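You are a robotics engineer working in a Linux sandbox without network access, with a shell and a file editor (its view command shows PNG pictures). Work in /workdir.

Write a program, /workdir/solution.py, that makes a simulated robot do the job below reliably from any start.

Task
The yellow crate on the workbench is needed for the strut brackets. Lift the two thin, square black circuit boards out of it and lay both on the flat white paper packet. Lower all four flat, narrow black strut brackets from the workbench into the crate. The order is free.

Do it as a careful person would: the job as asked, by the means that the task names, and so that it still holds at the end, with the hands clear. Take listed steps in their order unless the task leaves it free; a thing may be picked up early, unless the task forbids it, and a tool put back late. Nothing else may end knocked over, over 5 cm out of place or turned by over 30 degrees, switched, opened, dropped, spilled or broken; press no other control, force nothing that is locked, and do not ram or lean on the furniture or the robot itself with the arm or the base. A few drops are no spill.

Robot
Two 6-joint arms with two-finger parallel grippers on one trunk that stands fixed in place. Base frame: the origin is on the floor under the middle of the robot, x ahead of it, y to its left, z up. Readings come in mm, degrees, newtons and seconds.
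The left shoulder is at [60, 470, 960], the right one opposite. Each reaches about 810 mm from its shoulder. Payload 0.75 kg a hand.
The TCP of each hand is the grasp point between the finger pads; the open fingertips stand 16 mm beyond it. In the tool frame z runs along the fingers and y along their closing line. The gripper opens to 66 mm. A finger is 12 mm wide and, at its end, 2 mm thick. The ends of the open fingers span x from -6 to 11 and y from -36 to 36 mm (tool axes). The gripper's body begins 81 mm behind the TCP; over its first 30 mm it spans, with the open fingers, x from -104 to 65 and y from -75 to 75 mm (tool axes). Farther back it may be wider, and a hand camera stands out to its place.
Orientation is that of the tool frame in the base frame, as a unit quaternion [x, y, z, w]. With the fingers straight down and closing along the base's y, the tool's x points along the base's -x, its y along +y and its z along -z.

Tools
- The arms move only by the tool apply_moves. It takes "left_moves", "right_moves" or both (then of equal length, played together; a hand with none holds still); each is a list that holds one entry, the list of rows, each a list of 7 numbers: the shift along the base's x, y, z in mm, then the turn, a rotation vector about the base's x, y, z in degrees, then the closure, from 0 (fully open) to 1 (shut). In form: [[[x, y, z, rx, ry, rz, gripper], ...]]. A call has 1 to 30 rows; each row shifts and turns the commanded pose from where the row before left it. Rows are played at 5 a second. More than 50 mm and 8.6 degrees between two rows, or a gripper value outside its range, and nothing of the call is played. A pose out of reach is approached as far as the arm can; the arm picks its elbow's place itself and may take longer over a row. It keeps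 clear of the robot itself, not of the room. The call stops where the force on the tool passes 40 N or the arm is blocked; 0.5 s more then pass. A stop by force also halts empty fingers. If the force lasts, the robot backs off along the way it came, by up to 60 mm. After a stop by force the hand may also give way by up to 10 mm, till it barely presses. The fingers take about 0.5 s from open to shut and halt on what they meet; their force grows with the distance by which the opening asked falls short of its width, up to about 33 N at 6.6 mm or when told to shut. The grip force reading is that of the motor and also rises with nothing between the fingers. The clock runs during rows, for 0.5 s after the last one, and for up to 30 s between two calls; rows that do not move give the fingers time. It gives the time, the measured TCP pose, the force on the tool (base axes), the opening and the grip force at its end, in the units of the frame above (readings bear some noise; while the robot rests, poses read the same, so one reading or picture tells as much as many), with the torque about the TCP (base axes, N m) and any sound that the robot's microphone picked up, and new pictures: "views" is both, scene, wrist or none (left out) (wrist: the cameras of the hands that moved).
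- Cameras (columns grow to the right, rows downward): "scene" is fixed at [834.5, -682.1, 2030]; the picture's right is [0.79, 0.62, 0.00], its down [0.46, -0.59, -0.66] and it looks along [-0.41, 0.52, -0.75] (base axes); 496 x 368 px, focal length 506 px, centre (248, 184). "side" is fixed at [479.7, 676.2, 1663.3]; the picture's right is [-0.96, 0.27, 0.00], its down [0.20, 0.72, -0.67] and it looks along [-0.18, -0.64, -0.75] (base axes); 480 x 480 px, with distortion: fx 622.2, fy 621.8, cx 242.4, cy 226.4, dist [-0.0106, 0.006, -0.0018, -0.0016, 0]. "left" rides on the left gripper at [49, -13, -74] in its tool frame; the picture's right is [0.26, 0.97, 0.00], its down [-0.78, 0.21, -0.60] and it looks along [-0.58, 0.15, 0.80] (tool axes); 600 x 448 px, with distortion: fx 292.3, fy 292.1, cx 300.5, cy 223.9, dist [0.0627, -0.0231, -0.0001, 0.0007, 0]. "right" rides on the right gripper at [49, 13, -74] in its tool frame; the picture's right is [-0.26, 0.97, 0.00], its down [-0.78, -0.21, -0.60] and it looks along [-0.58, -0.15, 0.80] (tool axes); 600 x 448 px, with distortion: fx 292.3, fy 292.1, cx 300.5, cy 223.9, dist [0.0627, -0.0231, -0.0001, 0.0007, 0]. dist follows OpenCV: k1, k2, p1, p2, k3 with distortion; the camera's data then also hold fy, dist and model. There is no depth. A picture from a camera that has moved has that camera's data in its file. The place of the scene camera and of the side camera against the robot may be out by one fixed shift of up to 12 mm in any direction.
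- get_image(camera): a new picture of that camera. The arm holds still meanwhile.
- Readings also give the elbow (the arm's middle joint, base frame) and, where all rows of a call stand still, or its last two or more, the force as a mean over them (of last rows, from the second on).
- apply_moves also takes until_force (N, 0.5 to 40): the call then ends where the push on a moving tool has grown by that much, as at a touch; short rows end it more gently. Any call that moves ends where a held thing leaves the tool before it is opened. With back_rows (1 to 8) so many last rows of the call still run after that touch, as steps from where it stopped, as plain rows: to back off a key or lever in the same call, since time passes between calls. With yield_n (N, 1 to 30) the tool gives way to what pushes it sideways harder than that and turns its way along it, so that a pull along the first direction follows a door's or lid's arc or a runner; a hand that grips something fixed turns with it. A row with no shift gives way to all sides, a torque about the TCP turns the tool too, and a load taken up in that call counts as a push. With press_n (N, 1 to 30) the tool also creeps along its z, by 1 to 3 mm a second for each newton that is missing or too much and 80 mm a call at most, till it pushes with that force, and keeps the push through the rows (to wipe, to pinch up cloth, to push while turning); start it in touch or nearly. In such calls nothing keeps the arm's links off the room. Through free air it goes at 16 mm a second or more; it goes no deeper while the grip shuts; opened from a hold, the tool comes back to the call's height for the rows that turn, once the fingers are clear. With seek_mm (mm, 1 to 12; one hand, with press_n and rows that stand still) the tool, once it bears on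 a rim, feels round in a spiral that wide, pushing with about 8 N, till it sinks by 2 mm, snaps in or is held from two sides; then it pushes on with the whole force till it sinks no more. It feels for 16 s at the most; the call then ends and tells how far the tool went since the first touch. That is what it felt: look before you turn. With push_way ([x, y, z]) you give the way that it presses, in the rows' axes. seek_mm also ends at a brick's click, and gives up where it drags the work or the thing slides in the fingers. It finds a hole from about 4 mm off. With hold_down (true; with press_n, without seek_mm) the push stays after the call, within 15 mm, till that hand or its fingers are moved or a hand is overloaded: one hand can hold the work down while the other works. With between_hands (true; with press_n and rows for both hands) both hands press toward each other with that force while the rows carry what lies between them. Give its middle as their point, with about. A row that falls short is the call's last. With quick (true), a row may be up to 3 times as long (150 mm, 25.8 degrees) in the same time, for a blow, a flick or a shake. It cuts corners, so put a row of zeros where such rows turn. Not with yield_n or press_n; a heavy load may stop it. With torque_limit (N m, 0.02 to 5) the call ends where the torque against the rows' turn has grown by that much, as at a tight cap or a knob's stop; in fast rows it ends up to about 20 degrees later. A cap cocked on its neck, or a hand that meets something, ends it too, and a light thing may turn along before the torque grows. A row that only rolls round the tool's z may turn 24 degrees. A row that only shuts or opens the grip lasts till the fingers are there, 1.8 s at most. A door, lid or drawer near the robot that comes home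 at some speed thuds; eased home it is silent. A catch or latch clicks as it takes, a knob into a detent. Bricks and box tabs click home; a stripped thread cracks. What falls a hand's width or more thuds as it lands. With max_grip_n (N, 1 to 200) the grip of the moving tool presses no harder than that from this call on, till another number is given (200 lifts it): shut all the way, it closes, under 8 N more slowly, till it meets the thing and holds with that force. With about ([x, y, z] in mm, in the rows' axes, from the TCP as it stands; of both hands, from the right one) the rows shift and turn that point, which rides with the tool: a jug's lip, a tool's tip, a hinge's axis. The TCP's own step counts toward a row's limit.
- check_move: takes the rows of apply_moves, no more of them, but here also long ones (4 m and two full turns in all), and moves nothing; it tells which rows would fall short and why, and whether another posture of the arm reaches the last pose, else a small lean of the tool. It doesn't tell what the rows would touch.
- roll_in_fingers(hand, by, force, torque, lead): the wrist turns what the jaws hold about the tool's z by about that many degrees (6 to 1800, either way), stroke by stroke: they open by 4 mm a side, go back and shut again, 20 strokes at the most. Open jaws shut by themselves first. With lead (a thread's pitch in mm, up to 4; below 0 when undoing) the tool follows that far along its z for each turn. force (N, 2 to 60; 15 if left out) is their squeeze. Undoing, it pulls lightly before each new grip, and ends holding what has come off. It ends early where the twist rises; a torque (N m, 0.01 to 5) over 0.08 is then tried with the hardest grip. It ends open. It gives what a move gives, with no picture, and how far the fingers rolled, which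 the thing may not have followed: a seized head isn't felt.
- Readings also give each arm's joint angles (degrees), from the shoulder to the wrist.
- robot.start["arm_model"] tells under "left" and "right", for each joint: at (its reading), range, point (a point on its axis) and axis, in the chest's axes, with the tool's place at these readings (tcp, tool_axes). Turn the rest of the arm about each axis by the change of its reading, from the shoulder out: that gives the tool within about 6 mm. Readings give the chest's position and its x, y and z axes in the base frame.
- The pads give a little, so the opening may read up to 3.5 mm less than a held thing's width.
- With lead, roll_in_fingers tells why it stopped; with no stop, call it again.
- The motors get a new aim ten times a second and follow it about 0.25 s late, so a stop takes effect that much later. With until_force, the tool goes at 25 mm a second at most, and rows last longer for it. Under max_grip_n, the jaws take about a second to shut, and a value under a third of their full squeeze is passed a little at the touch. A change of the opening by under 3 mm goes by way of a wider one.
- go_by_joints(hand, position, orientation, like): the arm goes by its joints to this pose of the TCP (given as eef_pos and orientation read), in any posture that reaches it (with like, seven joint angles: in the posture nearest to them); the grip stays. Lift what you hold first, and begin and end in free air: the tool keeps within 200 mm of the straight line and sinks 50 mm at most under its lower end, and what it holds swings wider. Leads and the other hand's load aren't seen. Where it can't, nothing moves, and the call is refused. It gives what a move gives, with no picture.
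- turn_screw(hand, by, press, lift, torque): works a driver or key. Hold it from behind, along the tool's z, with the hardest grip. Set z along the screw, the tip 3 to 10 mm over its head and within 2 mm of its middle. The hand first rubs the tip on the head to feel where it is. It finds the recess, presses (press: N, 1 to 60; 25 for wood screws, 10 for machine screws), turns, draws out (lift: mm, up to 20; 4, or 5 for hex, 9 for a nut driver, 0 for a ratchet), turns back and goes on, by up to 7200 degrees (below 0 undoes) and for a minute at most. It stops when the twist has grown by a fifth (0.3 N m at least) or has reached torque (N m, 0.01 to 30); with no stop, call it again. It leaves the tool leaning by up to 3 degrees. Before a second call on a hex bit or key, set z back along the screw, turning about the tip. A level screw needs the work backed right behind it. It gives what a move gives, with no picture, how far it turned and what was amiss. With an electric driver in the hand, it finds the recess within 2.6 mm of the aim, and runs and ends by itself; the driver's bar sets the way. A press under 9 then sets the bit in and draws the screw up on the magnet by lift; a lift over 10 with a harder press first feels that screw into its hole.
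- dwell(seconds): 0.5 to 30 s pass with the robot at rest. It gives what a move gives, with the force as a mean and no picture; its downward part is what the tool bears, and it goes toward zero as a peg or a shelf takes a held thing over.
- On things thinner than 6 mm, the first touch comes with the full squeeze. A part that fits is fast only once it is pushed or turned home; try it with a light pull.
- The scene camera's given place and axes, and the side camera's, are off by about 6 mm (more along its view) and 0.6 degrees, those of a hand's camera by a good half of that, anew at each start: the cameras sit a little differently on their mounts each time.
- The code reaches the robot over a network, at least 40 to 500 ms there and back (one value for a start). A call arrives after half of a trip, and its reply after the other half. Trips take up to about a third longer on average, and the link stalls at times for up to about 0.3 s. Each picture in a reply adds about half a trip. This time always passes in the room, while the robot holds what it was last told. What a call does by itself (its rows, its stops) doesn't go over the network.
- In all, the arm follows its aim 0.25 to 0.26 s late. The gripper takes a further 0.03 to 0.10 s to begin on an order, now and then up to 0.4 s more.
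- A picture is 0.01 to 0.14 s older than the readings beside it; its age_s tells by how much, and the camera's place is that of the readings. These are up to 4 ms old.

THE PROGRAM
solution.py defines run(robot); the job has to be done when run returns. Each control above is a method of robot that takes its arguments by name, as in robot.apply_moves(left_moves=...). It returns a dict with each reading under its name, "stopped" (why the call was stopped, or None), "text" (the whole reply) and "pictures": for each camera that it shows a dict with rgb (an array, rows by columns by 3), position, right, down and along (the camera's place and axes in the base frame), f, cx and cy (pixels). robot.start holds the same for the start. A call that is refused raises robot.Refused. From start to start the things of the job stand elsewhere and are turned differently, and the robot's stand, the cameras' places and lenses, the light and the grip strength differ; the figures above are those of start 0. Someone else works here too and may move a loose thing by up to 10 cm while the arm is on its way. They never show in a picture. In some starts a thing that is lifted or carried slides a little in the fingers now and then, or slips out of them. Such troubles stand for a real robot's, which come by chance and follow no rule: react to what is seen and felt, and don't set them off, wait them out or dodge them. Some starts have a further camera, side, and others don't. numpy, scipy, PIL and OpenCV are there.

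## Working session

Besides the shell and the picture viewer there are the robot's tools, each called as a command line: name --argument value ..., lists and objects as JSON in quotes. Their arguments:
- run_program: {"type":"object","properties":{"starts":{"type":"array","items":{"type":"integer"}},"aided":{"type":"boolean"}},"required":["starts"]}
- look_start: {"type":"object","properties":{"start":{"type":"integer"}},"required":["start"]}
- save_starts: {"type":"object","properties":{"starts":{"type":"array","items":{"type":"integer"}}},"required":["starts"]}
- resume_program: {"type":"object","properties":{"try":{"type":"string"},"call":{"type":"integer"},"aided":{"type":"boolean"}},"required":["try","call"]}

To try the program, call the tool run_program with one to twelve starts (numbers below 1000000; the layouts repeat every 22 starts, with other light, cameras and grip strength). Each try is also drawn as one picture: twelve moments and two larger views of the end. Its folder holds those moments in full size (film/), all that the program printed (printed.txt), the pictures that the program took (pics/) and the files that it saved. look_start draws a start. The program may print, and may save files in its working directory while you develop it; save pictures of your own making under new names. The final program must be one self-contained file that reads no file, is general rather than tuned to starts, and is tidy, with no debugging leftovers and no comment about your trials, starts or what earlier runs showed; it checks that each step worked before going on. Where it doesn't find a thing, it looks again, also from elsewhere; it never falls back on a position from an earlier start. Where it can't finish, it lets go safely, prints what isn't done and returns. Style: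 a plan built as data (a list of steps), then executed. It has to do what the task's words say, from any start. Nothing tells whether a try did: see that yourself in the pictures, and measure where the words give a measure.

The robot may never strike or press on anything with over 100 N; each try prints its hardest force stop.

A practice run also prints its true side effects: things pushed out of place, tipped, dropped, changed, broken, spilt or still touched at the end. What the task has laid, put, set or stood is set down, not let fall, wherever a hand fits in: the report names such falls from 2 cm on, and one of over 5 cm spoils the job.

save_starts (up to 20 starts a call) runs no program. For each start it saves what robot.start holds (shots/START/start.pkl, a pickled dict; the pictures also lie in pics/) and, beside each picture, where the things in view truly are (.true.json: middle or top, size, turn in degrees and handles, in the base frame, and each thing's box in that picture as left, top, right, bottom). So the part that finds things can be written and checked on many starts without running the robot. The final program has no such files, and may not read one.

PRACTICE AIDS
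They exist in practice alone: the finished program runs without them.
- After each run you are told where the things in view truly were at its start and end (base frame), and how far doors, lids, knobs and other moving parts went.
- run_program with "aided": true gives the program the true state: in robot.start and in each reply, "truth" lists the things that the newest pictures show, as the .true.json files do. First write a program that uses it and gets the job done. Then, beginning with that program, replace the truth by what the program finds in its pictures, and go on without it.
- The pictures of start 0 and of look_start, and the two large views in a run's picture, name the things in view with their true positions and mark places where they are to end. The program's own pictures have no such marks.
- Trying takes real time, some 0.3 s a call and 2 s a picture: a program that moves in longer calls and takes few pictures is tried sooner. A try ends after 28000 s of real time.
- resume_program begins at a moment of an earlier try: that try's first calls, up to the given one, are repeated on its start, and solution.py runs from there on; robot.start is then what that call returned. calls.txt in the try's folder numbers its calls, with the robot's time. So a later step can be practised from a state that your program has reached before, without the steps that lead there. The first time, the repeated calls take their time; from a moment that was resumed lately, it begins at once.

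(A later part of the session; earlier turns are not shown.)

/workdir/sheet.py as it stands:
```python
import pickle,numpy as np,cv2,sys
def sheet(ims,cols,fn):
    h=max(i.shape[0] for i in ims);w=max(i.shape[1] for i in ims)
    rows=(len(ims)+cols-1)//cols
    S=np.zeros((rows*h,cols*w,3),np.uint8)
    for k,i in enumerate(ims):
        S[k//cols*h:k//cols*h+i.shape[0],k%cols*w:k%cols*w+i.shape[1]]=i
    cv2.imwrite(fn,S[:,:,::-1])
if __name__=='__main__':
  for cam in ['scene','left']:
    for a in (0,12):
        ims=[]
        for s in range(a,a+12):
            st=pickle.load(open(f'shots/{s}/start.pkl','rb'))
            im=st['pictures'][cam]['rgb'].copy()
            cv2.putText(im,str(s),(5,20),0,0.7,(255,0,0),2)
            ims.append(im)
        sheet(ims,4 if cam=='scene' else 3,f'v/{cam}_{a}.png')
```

View /workdir/v/b.png

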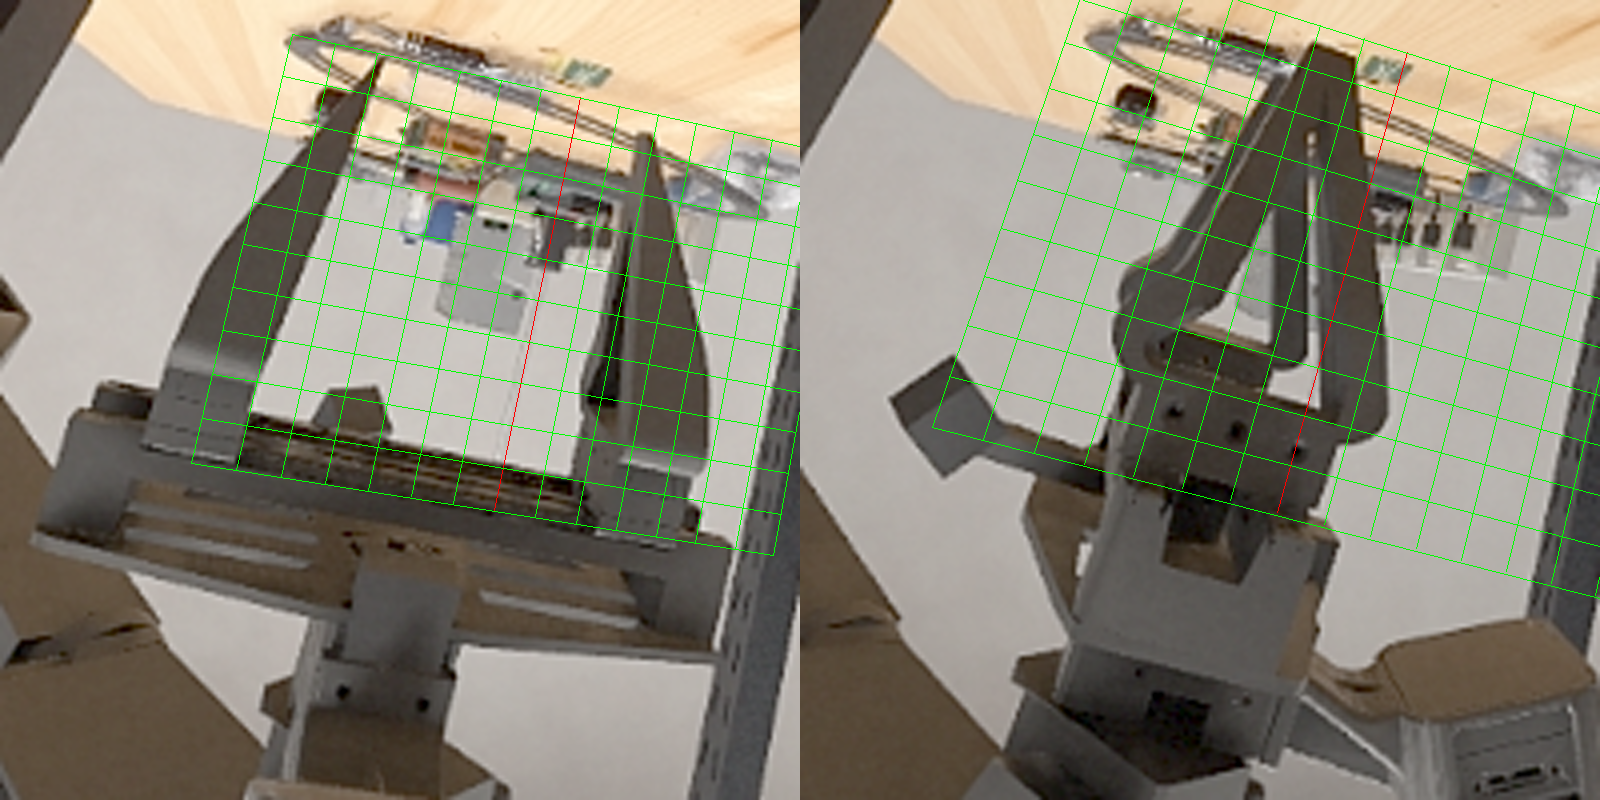

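```bash
cd /workdir; cat > an1.py <<'EOF'
import pickle,numpy as np,cv2
from scipy.spatial.transform import Rotation as Rot
np.set_printoptions(precision=2,suppress=True,linewidth=200)
L=pickle.load(open('runs/003_start2/log.pkl','rb'))
M=L[0][1]['arm_model']['right']
def fk(q):
    p=np.array(M['tcp']);R=np.array(M['tool_axes']).T
    for i in range(6,-1,-1):
        a=np.array(M['axis'][i]);
        if not a.any(): continue
        Q=Rot.from_rotvec(a/np.linalg.norm(a)*np.radians(q[i]-M['at'][i])).as_matrix()
        p=Q@(p-M['point'][i])+M['point'][i];R=Q@R
    return p+[0,0,960],R
for t,r in L[:20]:
    if 'right_eef_pos' not in r: continue
    p,R=fk(r['right_joint angles'])
    print(t,p-r['right_eef_pos'],(Rot.from_matrix(R)*Rot.from_quat(r['right_orientation']).inv()).as_rotvec(degrees=True))
for s in list(range(12)):
    st=pickle.load(open(f'shots/{s}/start.pkl','rb'))
    for h in ['right']:
        p=st['pictures'][h];R=Rot.from_quat(st[h+'_orientation']).inv()
        print(s,h,R.apply(p['position']-st[h+'_eef_pos']),R.apply(p['right']),R.apply(p['along']),p['f'],p['cx'],p['cy'],p.get('dist')[:2],p['rgb'].shape,st[h+'_opening'])
import collections
c=collections.Counter()
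for s in range(40):
    st=pickle.load(open(f'shots/{s}/start.pkl','rb'))
    for k,p in st['pictures'].items(): c[k,p['rgb'].shape,p.get('model')]+=1
print(c)
EOF
python3 an1.py
```

```text
start [ 0.39 -0.29  0.04] [-0.04 -0.06 -0.05]
a [-0.03  0.32  0.1 ] [0.04 0.03 0.03]
a2 [ 0.45 -0.14  0.1 ] [-0.   -0.05 -0.07]
g25 [-0.31  0.35 -0.1 ] [ 0.02  0.05 -0.05]
g50 [ 0.19 -0.27 -0.27] [-0.05  0.02 -0.15]
g100 [ 0.38 -0.4   0.35] [ 0.02 -0.06 -0.15]
b [ 0.28 -0.06  0.45] [ 0.02 -0.14 -0.11]
c [-0.13  0.24 -0.43] [ 0.02 -0.09 -0.08]
d [-0.42  0.06 -0.28] [-0.05  0.11 -0.  ]
e [ 0.25 -0.07 -0.17] [-0.06 -0.03 -0.05]
f [ 0.27 -0.38 -0.27] [-0.09  0.1  -0.17]
g [ 0.   -0.59  0.14] [ 0.07 -0.03  0.01]
h [-0.03  0.32  0.46] [ 0.07 -0.06  0.01]
i [-0.2   0.16 -0.08] [0.04 0.01 0.05]
j [ 0.36 -0.17  0.56] [ 0.03 -0.1  -0.04]
k [ 0.25 -0.04  0.52] [ 0.07  0.02 -0.01]
l [-0.17  0.1  -0.29] [-0.01  0.08 -0.09]
m [-0.11  0.12 -0.51] [-0.   -0.03  0.03]
n [0.14 0.07 0.07] [-0.01 -0.05  0.09]
o [ 0.24 -0.02  0.18] [ 0.   -0.05 -0.09]
0 right [ 48.8   13.46 -74.64] [-0.26  0.97 -0.  ] [-0.58 -0.15  0.8 ] 292.3 300.5 223.9 [ 0.06 -0.02] (448, 600, 3) 65.9
1 right [ 47.7   12.8  -74.41] [-0.26  0.97  0.  ] [-0.58 -0.15  0.8 ] 292.3 300.5 223.9 [ 0.06 -0.02] (448, 600, 3) 66.0
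2 right [ 49.15  12.55 -74.28] [-0.25  0.97  0.  ] [-0.58 -0.15  0.8 ] 292.3 300.5 223.9 [ 0.06 -0.02] (448, 600, 3) 65.9
3 right [ 49.07  13.   -74.41] [-0.26  0.97  0.  ] [-0.57 -0.15  0.8 ] 292.3 300.5 223.9 [ 0.06 -0.02] (448, 600, 3) 66.0
4 right [ 49.05  13.31 -74.12] [-0.26  0.97  0.  ] [-0.58 -0.15  0.8 ] 292.3 300.5 223.9 [ 0.06 -0.02] (448, 600, 3) 66.1
5 right [ 48.12  12.25 -74.59] [-0.26  0.97 -0.  ] [-0.58 -0.15  0.8 ] 292.3 300.5 223.9 [ 0.06 -0.02] (448, 600, 3) 65.9
6 right [ 48.45  13.35 -74.39] [-0.26  0.97  0.  ] [-0.58 -0.15  0.8 ] 292.3 300.5 223.9 [ 0.06 -0.02] (448, 600, 3) 65.9
7 right [ 48.02  12.8  -74.82] [-0.26  0.97  0.  ] [-0.58 -0.15  0.8 ] 292.3 300.5 223.9 [ 0.06 -0.02] (448, 600, 3) 65.9
8 right [ 48.25  12.16 -74.24] [-0.26  0.97 -0.  ] [-0.58 -0.15  0.8 ] 292.3 300.5 223.9 [ 0.06 -0.02] (448, 600, 3) 66.0
9 right [ 47.88  13.21 -74.77] [-0.25  0.97 -0.  ] [-0.58 -0.15  0.8 ] 292.3 300.5 223.9 [ 0.06 -0.02] (448, 600, 3) 66.1
10 right [ 47.79  13.12 -73.02] [-0.26  0.97 -0.  ] [-0.58 -0.15  0.8 ] 292.3 300.5 223.9 [ 0.06 -0.02] (448, 600, 3) 65.9
11 right [ 48.82  13.55 -74.39] [-0.26  0.97 -0.  ] [-0.58 -0.15  0.8 ] 292.3 300.5 223.9 [ 0.06 -0.02] (448, 600, 3) 66.1
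Counter({('scene', (368, 496, 3), None): 40, ('right', (448, 600, 3), 'radial'): 40, ('left', (448, 600, 3), 'radial'): 40, ('side', (480, 480, 3), 'radial'): 40})
```

```bash
cd /workdir; cat > an2.py <<'EOF'
import pickle,numpy as np,cv2
from scipy.spatial.transform import Rotation as Rot
from sheet import sheet
ims=[]
for s in [1,2,8,15,19,21]:
    st=pickle.load(open(f'shots/{s}/start.pkl','rb'))
    p=st['pictures']['right'];R=Rot.from_quat(st['right_orientation']);P=np.array(st['right_eef_pos'])
    def pr(q):
        d=P+R.apply(q)-p['position']; x,y,z=d@p['right'],d@p['down'],d@p['along']
        x/=z;y/=z;k=1+0.0627*(x*x+y*y)-0.0231*(x*x+y*y)**2
        return np.array([p['cx']+p['f']*x*k,p['cy']+p['f']*y*k])
    for sg,c in ((-1,(170,160)),(1,(375,110))):
        i=(p['rgb']/255.)**0.6*255
        i=cv2.resize(i[c[1]:c[1]+70,c[0]:c[0]+70].astype(np.uint8),None,fx=5,fy=5,interpolation=cv2.INTER_CUBIC)
        for x in(-6,6):
            for y in (33,35):
                cv2.circle(i,tuple(((pr([x,sg*y,16])-c+.5)*5).astype(int)),2,(0,255,0),-1)
        ims.append(i)
sheet(ims,4,'v/a.png')
EOF
python3 an2.py
```

```text
(no output)
```

View /workdir/v/a.png

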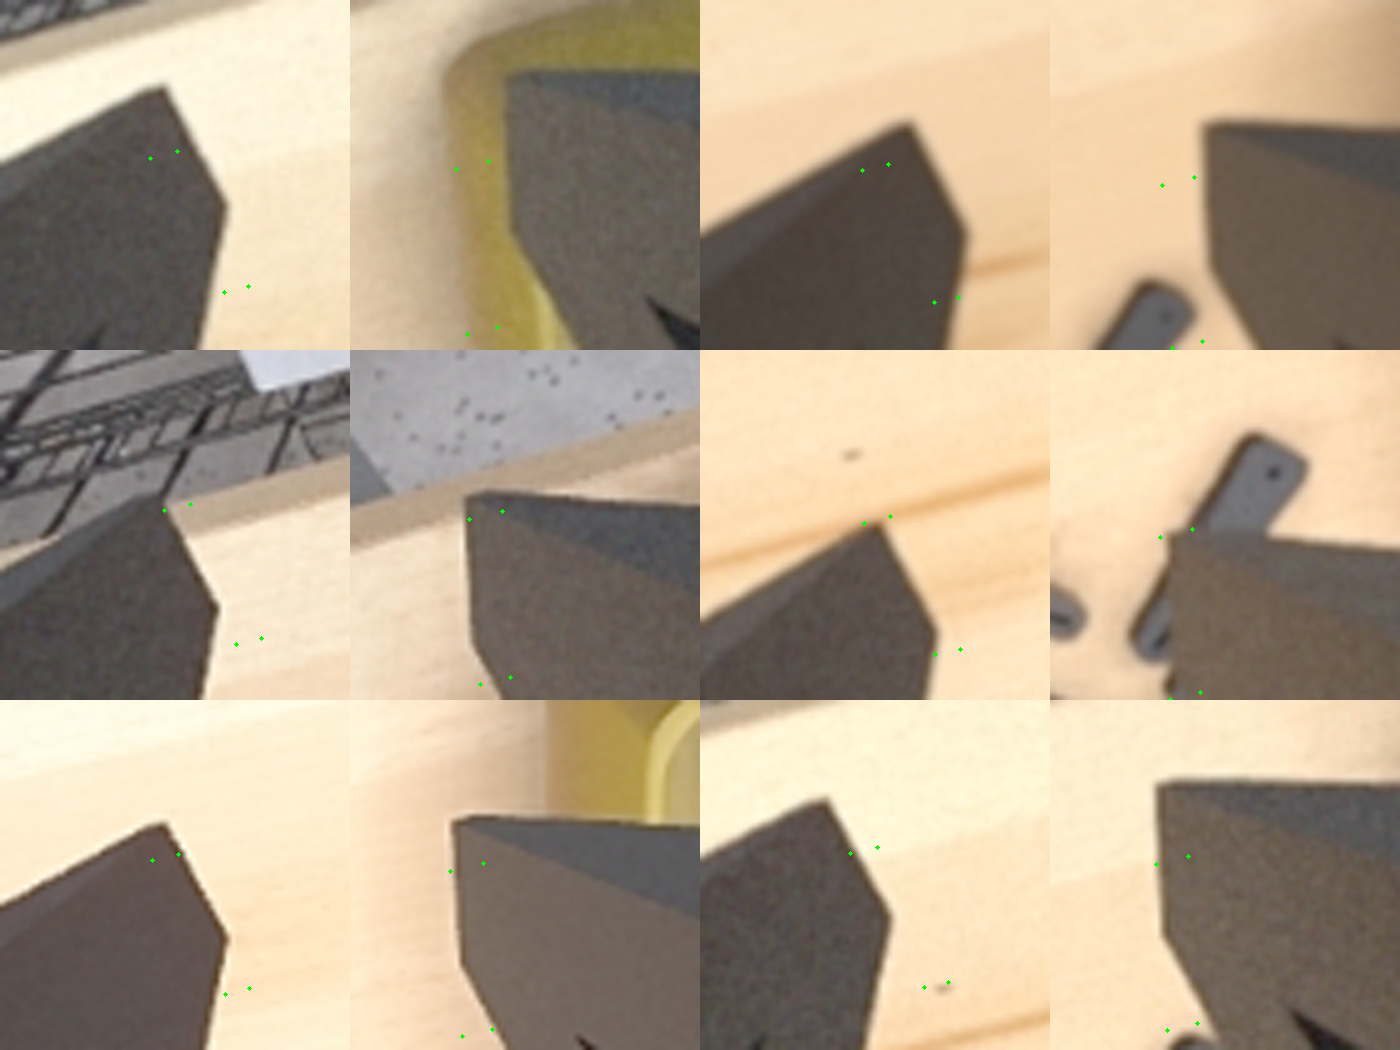

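```bash
cd /workdir; cat > dev.py <<'EOF'
import pickle,numpy as np,cv2
from scipy.spatial.transform import Rotation as Rot
from sheet import sheet
np.set_printoptions(precision=2,suppress=True,linewidth=200)
def camR(p):
    U,_,V=np.linalg.svd(np.array([p['right'],p['down'],p['along']]).T); return U@V
def proj(p,X,C=None,R=None):
    C=p['position'] if C is None else C; R=camR(p) if R is None else R
    d=(np.asarray(X,float)-C)@R; x=d[...,0]/d[...,2];y=d[...,1]/d[...,2]
    k1,k2,p1,p2,k3=p.get('dist',np.zeros(5)); r=np.minimum(x*x+y*y,2.5)
    k=1+k1*r+k2*r*r
    return np.stack([p['cx']+p['f']*(x*k+2*p1*x*y+p2*(r+2*x*x)),p['cy']+p.get('fy',p['f'])*(y*k+p1*(r+2*y*y)+2*p2*x*y)],-1)
def rect(c,size,yaw,z,n=10):
    a=np.radians(yaw);R=np.array([[np.cos(a),-np.sin(a)],[np.sin(a),np.cos(a)]])
    K=np.array([[1,1],[-1,1],[-1,-1],[1,-1],[1,1]])*np.array(size[:2])/2
    P=np.concatenate([np.linspace(K[i],K[i+1],n) for i in range(4)])@R.T+c[:2]
    return np.c_[P,np.full(len(P),z)]
def poly(im,uv,col,k=1,closed=True):
    cv2.polylines(im,[np.clip(((uv+.5)*k-.5)*16,-1e6,1e6).astype(np.int32)],closed,col,1,cv2.LINE_AA,4)
EOF
python3 -c "
from dev import *
L=pickle.load(open('runs/003_start2/log.pkl','rb'))
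D={t:r for t,r in L}
ims=[]
for t in ['a','c','f','h','j','m']:
    p=D[t]['pictures']['right'];im=p['rgb'].copy()
    for th in D['a']['truth']:
        if 'nut' in th['name']: continue
        poly(im,proj(p,rect(th['centre'],th['size'],th['yaw'],th['foot_top_z'][1])),(0,255,0))
    ims.append(im)
sheet(ims,3,'v/a.png')
"
```

```text
(no output)
```

View /workdir/v/a.png

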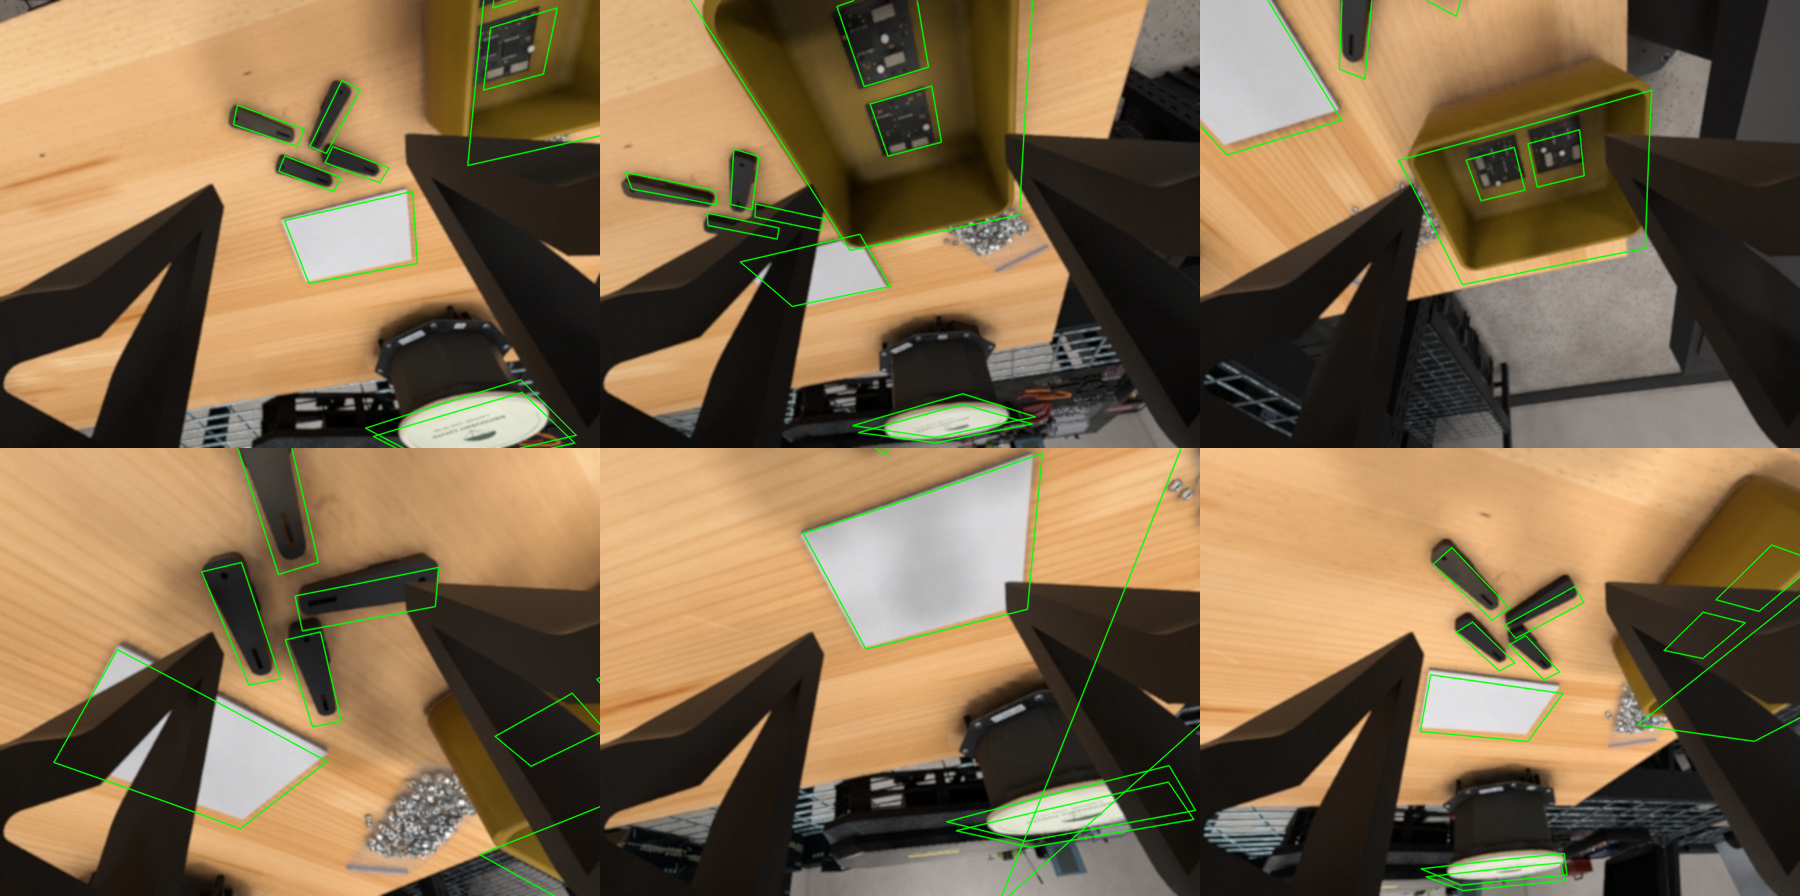

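```bash
cd /workdir; cat > kin.py <<'EOF'
import numpy as np
from scipy.spatial.transform import Rotation as Rot
def turn(v): return Rot.from_rotvec(v,degrees=True).as_matrix()
def turn_of(R): return Rot.from_matrix(R).as_rotvec(degrees=True)
DOWN=np.diag([-1.,1,-1])
def ori(yaw,lean=0,roll=0): return turn([0,0,yaw])@turn([0,-lean,0])@turn([roll,0,0])@DOWN
class Kin:
    def __init__(s,start,h):
        M=start['arm_model'][h];k=[i for i,a in enumerate(M['axis']) if any(a)]
        s.k=k;c=np.array(start['chest position']).round()
        s.at=np.array(M['at'])[k];s.rng=np.array(M['range'])[k];s.pt=np.array(M['point'])[k]+c
        s.ax=np.array(M['axis'])[k];s.ax/=np.linalg.norm(s.ax,axis=1)[:,None]
        s.tcp=np.array(M['tcp'])+c;s.R=Rot.from_matrix(np.array(M['tool_axes']).T).as_matrix()
    def fk(s,q):
        T=Rot.from_rotvec(s.ax*(q-s.at)[:,None],degrees=True).as_matrix()
        R=np.eye(3);t=np.zeros(3);A=[];P=[]
        for i in range(6):
            A.append(R@s.ax[i]);P.append(R@s.pt[i]+t)
            t=t+R@(s.pt[i]-T[i]@s.pt[i]);R=R@T[i]
        p=R@s.tcp+t;A=np.array(A)
        return p,R@s.R,np.vstack([np.radians(np.cross(A,p-np.array(P))).T,A.T])
    def ik(s,p,R,q):
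        q=np.array(q,float)
        for _ in range(40):
            a,B,J=s.fk(q);e=np.r_[p-a,turn_of(R@B.T)]
            if np.abs(e).max()<.005: return q
            d=np.linalg.solve(J.T@J+1e-4*np.eye(6),J.T@e);q+=d*min(1,20/np.abs(d).max())
        return None
EOF
cat > solution.py <<'EOF'
import sys; sys.path.insert(0,'/workdir')
import numpy as np, pickle
from kin import *
LOG=[]
def pose(r,h): return np.array(r[h+'_eef_pos']),Rot.from_quat(r[h+'_orientation']).as_matrix()
class Arm:
    def __init__(s,robot,h):
        s.robot=robot;s.h=h;s.p,s.R=pose(robot.start,h);s.g=0;s.K=Kin(robot.start,h);s.q=s.K.at.copy()
    def go(s,p,R,g=None,views='none',step=30,hold=1,tag='',**kw):
        p=np.array(p,float)
        if g is not None: s.g=g
        qc=s.K.ik(p,R,s.q)
        if qc is None or qc[2]<25 or qc[4]>120: print('skip',tag); return
        d=p-s.p; w=turn_of(R@s.R.T)
        n=int(max(1,np.ceil(np.linalg.norm(d)/step),np.ceil(np.linalg.norm(w)/7)))
        rows=[[*map(float,d/n),*map(float,w/n),s.g]]*n+[[0,0,0,0,0,0,s.g]]*hold
        while rows:
            last=len(rows)<=30
            r=s.robot.apply_moves(**{s.h+'_moves':[rows[:30]]},views=views if last else 'none',**kw)
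            rows=rows[30:]
        s.p,s.R=p,R
        mp,mR=pose(r,s.h)
        s.q=s.K.ik(mp,mR,s.q)
        if r['stopped'] or 'out of reach' in r['text']: s.p,s.R=mp,mR; print('reset',tag,r['stopped'])
        LOG.append(dict(tag=tag,r=r,qc=qc,q=s.q,p=p,R=R,h=s.h))
        return r
def run(robot):
    LOG.append(dict(tag='start',r=robot.start))
    T=robot.start['truth']
    c=np.array([t['centre'] for t in T if t['name']=='yellow crate'][0])*[1,1,0]
    pk=np.array([t['centre'] for t in T if t['name']=='white packet'][0])*[1,1,0]
    a=Arm(robot,'right')
    W=dict(views='wrist')
    a.go(c+[-20,-130,1100],ori(20,10),tag='a',**W)
    a.go(c+[-40,-60,1070],ori(20,10),tag='b',**W)
    a.go(c+[-40,0,1050],ori(0,10),tag='c',**W)
    a.go(c+[-25,0,1010],ori(0,10),tag='d',g=.25,**W)
    a.go(c+[0,-50,1030],ori(90,0),tag='e',g=0,**W)
    a.go(c+[0,-100,1050],ori(55,5),tag='f',**W)
    a.go(c+[30,-185,1020],ori(55,0),tag='g',**W)
    a.go(c+[30,-185,955],ori(55,0),tag='h',**W)
    a.go(c+[20,-200,950],ori(55,20),tag='h2',**W)
    a.go(c+[0,-185,950],ori(-35,10),tag='h3',**W)
    a.go(c+[0,-185,1020],ori(-35,10),tag='i',**W)
    a.go(pk+[-100,-40,1050],ori(30,15),tag='j',**W)
    a.go(pk+[-40,-10,980],ori(30,25),tag='k',**W)
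    a.go(c+[-50,-200,1100],ori(30,0),tag='l',**W)
    a.go(c+[-20,-40,1040],ori(0,8),tag='m')
    rng=np.random.default_rng(0)
    q0=a.q.copy();qc=q0.copy()
    for i in range(70):
        sc=[.3,1,2.5][(i//8)%3]
        qc=qc+rng.normal(0,sc,6)*[.6,.6,1,1.5,1.5,2]-.25*(qc-q0)
        p,R,_=a.K.fk(qc)
        if p[2]<1015: qc=q0.copy(); continue
        a.go(p,R,tag='fr',views='wrist' if i%8==7 else 'none')
    for i in range(12): a.go(a.p+[0,0,4],a.R,tag='up')
    for i in range(12): a.go(a.p+[0,0,-4],a.R,tag='dn')
    for i in range(3): a.go(a.p,a.R,tag='still',hold=5)
    pickle.dump(LOG,open('log.pkl','wb'))
EOF
```

```text
(no output)
```

run_program --starts '[1,4,15]' --aided true

```text
start 1: the program ran to its end; ended at 147 s after 109 calls; force stops 0; side effects: none; picture: runs/004_start1/film.png
truly, at the start (base frame, mm): square sensor board middle [414.0, -70.0, 907.0], turned -90.0 degrees; white packet middle [627.0, -196.0, 902.0], turned -108.0 degrees; square sensor board middle [465.0, -70.0, 908.0], turned -90.0 degrees; strut bracket middle [477.0, -203.0, 904.0], turned 141.0 degrees; yellow crate middle [439.0, -70.0, 936.0], turned -90.0 degrees; strut bracket middle [522.0, -190.0, 904.0], turned -126.0 degrees; strut bracket middle [520.0, -234.0, 904.0], turned -127.0 degrees; strut bracket middle [469.0, -257.0, 904.0], turned -124.0 degrees
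truly, at the end (base frame, mm): square sensor board middle [414.0, -70.0, 907.0], turned -90.0 degrees; white packet middle [627.0, -196.0, 902.0], turned -108.0 degrees; square sensor board middle [465.0, -70.0, 908.0], turned -90.0 degrees; strut bracket middle [477.0, -203.0, 904.0], turned 141.0 degrees; yellow crate middle [439.0, -70.0, 936.0], turned -90.0 degrees; strut bracket middle [522.0, -190.0, 904.0], turned -126.0 degrees; strut bracket middle [520.0, -234.0, 904.0], turned -127.0 degrees; strut bracket middle [469.0, -257.0, 904.0], turned -124.0 degrees; nut bag middle [598.0, -16.0, 909.0], turned -63.0 degrees; lock nut middle [607.0, -59.0, 902.0], turned -90.0 degrees; lock nut middle [615.0, -50.0, 902.0], turned -70.0 degrees; round pod lid middle [853.0, -118.0, 1014.0], turned -62.0 degrees; parachute pod middle [853.0, -118.0, 955.0], turned -62.0 degrees

start 4: the program ran to its end; ended at 132 s after 109 calls; force stops 0; side effects: none; picture: runs/004_start4/film.png
truly, at the start (base frame, mm): square sensor board middle [364.0, -70.0, 907.0], turned -90.0 degrees; white packet middle [565.0, -202.0, 902.0], turned -173.0 degrees; square sensor board middle [415.0, -70.0, 908.0], turned -90.0 degrees; strut bracket middle [427.0, -203.0, 904.0], turned 141.0 degrees; yellow crate middle [389.0, -70.0, 936.0], turned -90.0 degrees; strut bracket middle [472.0, -190.0, 904.0], turned -126.0 degrees; strut bracket middle [470.0, -234.0, 904.0], turned -127.0 degrees; strut bracket middle [419.0, -257.0, 904.0], turned -124.0 degrees; nut bag middle [548.0, -16.0, 909.0], turned -63.0 degrees
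truly, at the end (base frame, mm): square sensor board middle [364.0, -70.0, 907.0], turned -90.0 degrees; white packet middle [565.0, -202.0, 902.0], turned -173.0 degrees; square sensor board middle [415.0, -70.0, 908.0], turned -90.0 degrees; strut bracket middle [427.0, -203.0, 904.0], turned 141.0 degrees; yellow crate middle [389.0, -70.0, 936.0], turned -90.0 degrees; strut bracket middle [472.0, -190.0, 904.0], turned -126.0 degrees; strut bracket middle [470.0, -234.0, 904.0], turned -127.0 degrees; strut bracket middle [419.0, -257.0, 904.0], turned -124.0 degrees; lock nut middle [557.0, -58.0, 902.0], turned -90.0 degrees; nut bag middle [548.0, -16.0, 909.0], turned -63.0 degrees; lock nut middle [565.0, -50.0, 902.0], turned -70.0 degrees; round pod lid middle [803.0, -118.0, 1014.0], turned -62.0 degrees; parachute pod middle [803.0, -118.0, 955.0], turned -62.0 degrees

start 15: the program ran to its end; ended at 151 s after 109 calls; force stops 0; side effects: none; picture: runs/004_start15/film.png
truly, at the start (base frame, mm): square sensor board middle [314.0, -70.0, 907.0], turned -90.0 degrees; white packet middle [523.0, -247.0, 902.0], turned 13.0 degrees; square sensor board middle [365.0, -70.0, 908.0], turned -90.0 degrees; strut bracket middle [377.0, -203.0, 904.0], turned 141.0 degrees; yellow crate middle [339.0, -70.0, 936.0], turned -90.0 degrees; strut bracket middle [422.0, -190.0, 904.0], turned -126.0 degrees; strut bracket middle [420.0, -233.0, 904.0], turned -127.0 degrees; strut bracket middle [369.0, -256.0, 904.0], turned -124.0 degrees
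truly, at the end (base frame, mm): square sensor board middle [314.0, -70.0, 907.0], turned -90.0 degrees; white packet middle [523.0, -247.0, 902.0], turned 13.0 degrees; square sensor board middle [365.0, -70.0, 908.0], turned -90.0 degrees; strut bracket middle [377.0, -203.0, 904.0], turned 141.0 degrees; yellow crate middle [339.0, -70.0, 936.0], turned -90.0 degrees; strut bracket middle [422.0, -190.0, 904.0], turned -126.0 degrees; strut bracket middle [420.0, -233.0, 904.0], turned -127.0 degrees; strut bracket middle [369.0, -256.0, 904.0], turned -124.0 degrees; nut bag middle [498.0, -16.0, 909.0], turned -63.0 degrees; lock nut middle [507.0, -58.0, 902.0], turned -90.0 degrees; lock nut middle [515.0, -50.0, 902.0], turned -70.0 degrees; round pod lid middle [753.0, -118.0, 1014.0], turned -62.0 degrees
```

```bash
cd /workdir; ls . runs; cat runs/004_start*/printed.txt | head; cat > an3.py <<'EOF'
from dev import *
ims=[]
S=np.full((1200,1500,3),255,np.uint8)
for k,s in enumerate([1,4,15]):
    L=pickle.load(open(f'runs/004_start{s}/log.pkl','rb'))[1:]
    q=np.array([l['q'] for l in L]);qc=np.array([l['qc'] for l in L])
    dq=np.diff(q,axis=0);e=(qc-q)[1:]
    for j in range(6):
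        ox,oy=j*250+125,k*400+200
        cv2.line(S,(ox-120,oy),(ox+120,oy),(200,200,200));cv2.line(S,(ox,oy-190),(ox,oy+190),(200,200,200))
        for y in range(-3,4): cv2.line(S,(ox-5,oy+y*60),(ox+5,oy+y*60),(0,0,0))
        for a,b,l in zip(dq[:,j],e[:,j],L[1:]):
            cv2.circle(S,(int(ox+np.clip(a,-3,3)*38),int(oy-b*60)),2,(255,0,0) if l['tag']=='fr' else (0,0,255) if l['tag'] in('up','dn','still') else (0,160,0),-1)
cv2.imwrite('v/a.png',S[:,:,::-1])
EOF
python3 an3.py
```

```text
.:
__pycache__
an1.py
an2.py
dev.py
kin.py
pics
runs
sheet.py
shots
solution.py
start0
truths.py
v

runs:
003_start2
004_start1
004_start15
004_start4
```

View /workdir/v/a.png

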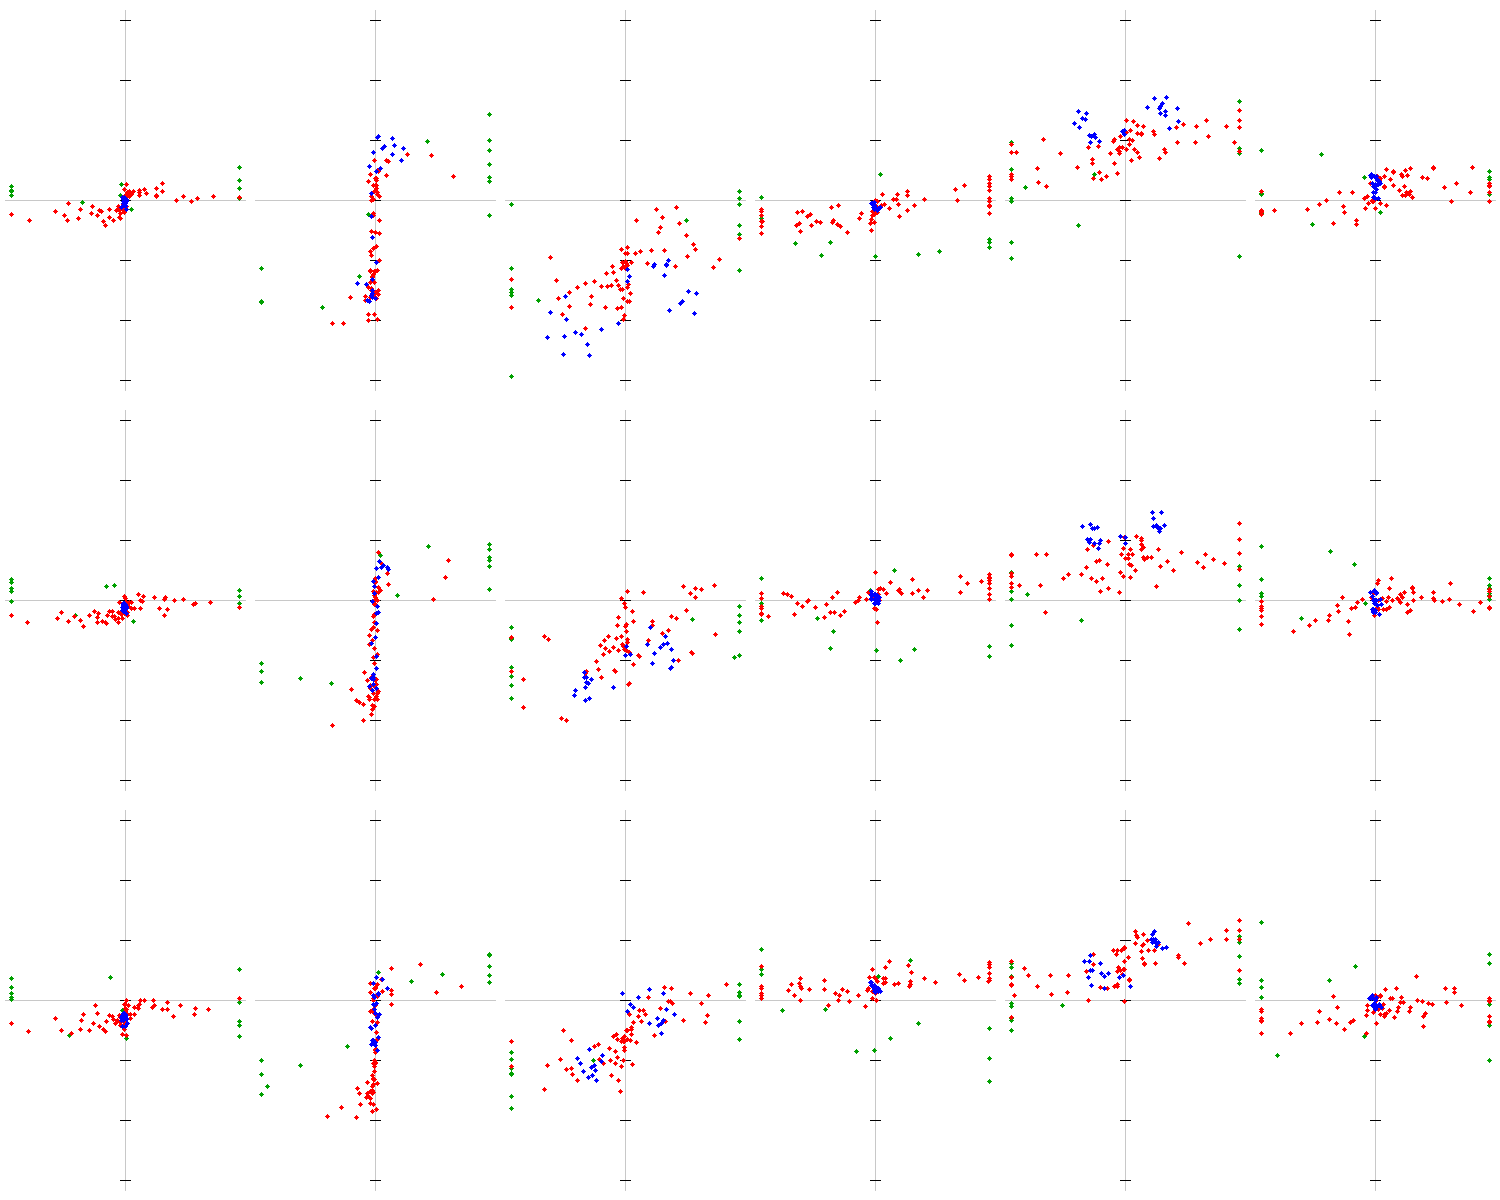

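```bash
cd /workdir; python3 -c "
from dev import *
L=pickle.load(open('runs/004_start1/log.pkl','rb'))
D={l['tag']:l['r'] for l in L}
print([l['tag'] for l in L[:17]])
ims=[]
for t in ['d','e','h','h2','h3','k']:
    p=D[t]['pictures']['right'];im=((p['rgb']/255.)**.7*255).astype(np.uint8)
    ims.append(cv2.resize(im[:300,80:520],None,fx=1.5,fy=1.5,interpolation=cv2.INTER_CUBIC))
sheet(ims,3,'v/a.png')
"
```

```text
['start', 'a', 'b', 'c', 'd', 'e', 'f', 'g', 'h', 'h2', 'h3', 'i', 'j', 'k', 'l', 'm', 'fr']
```

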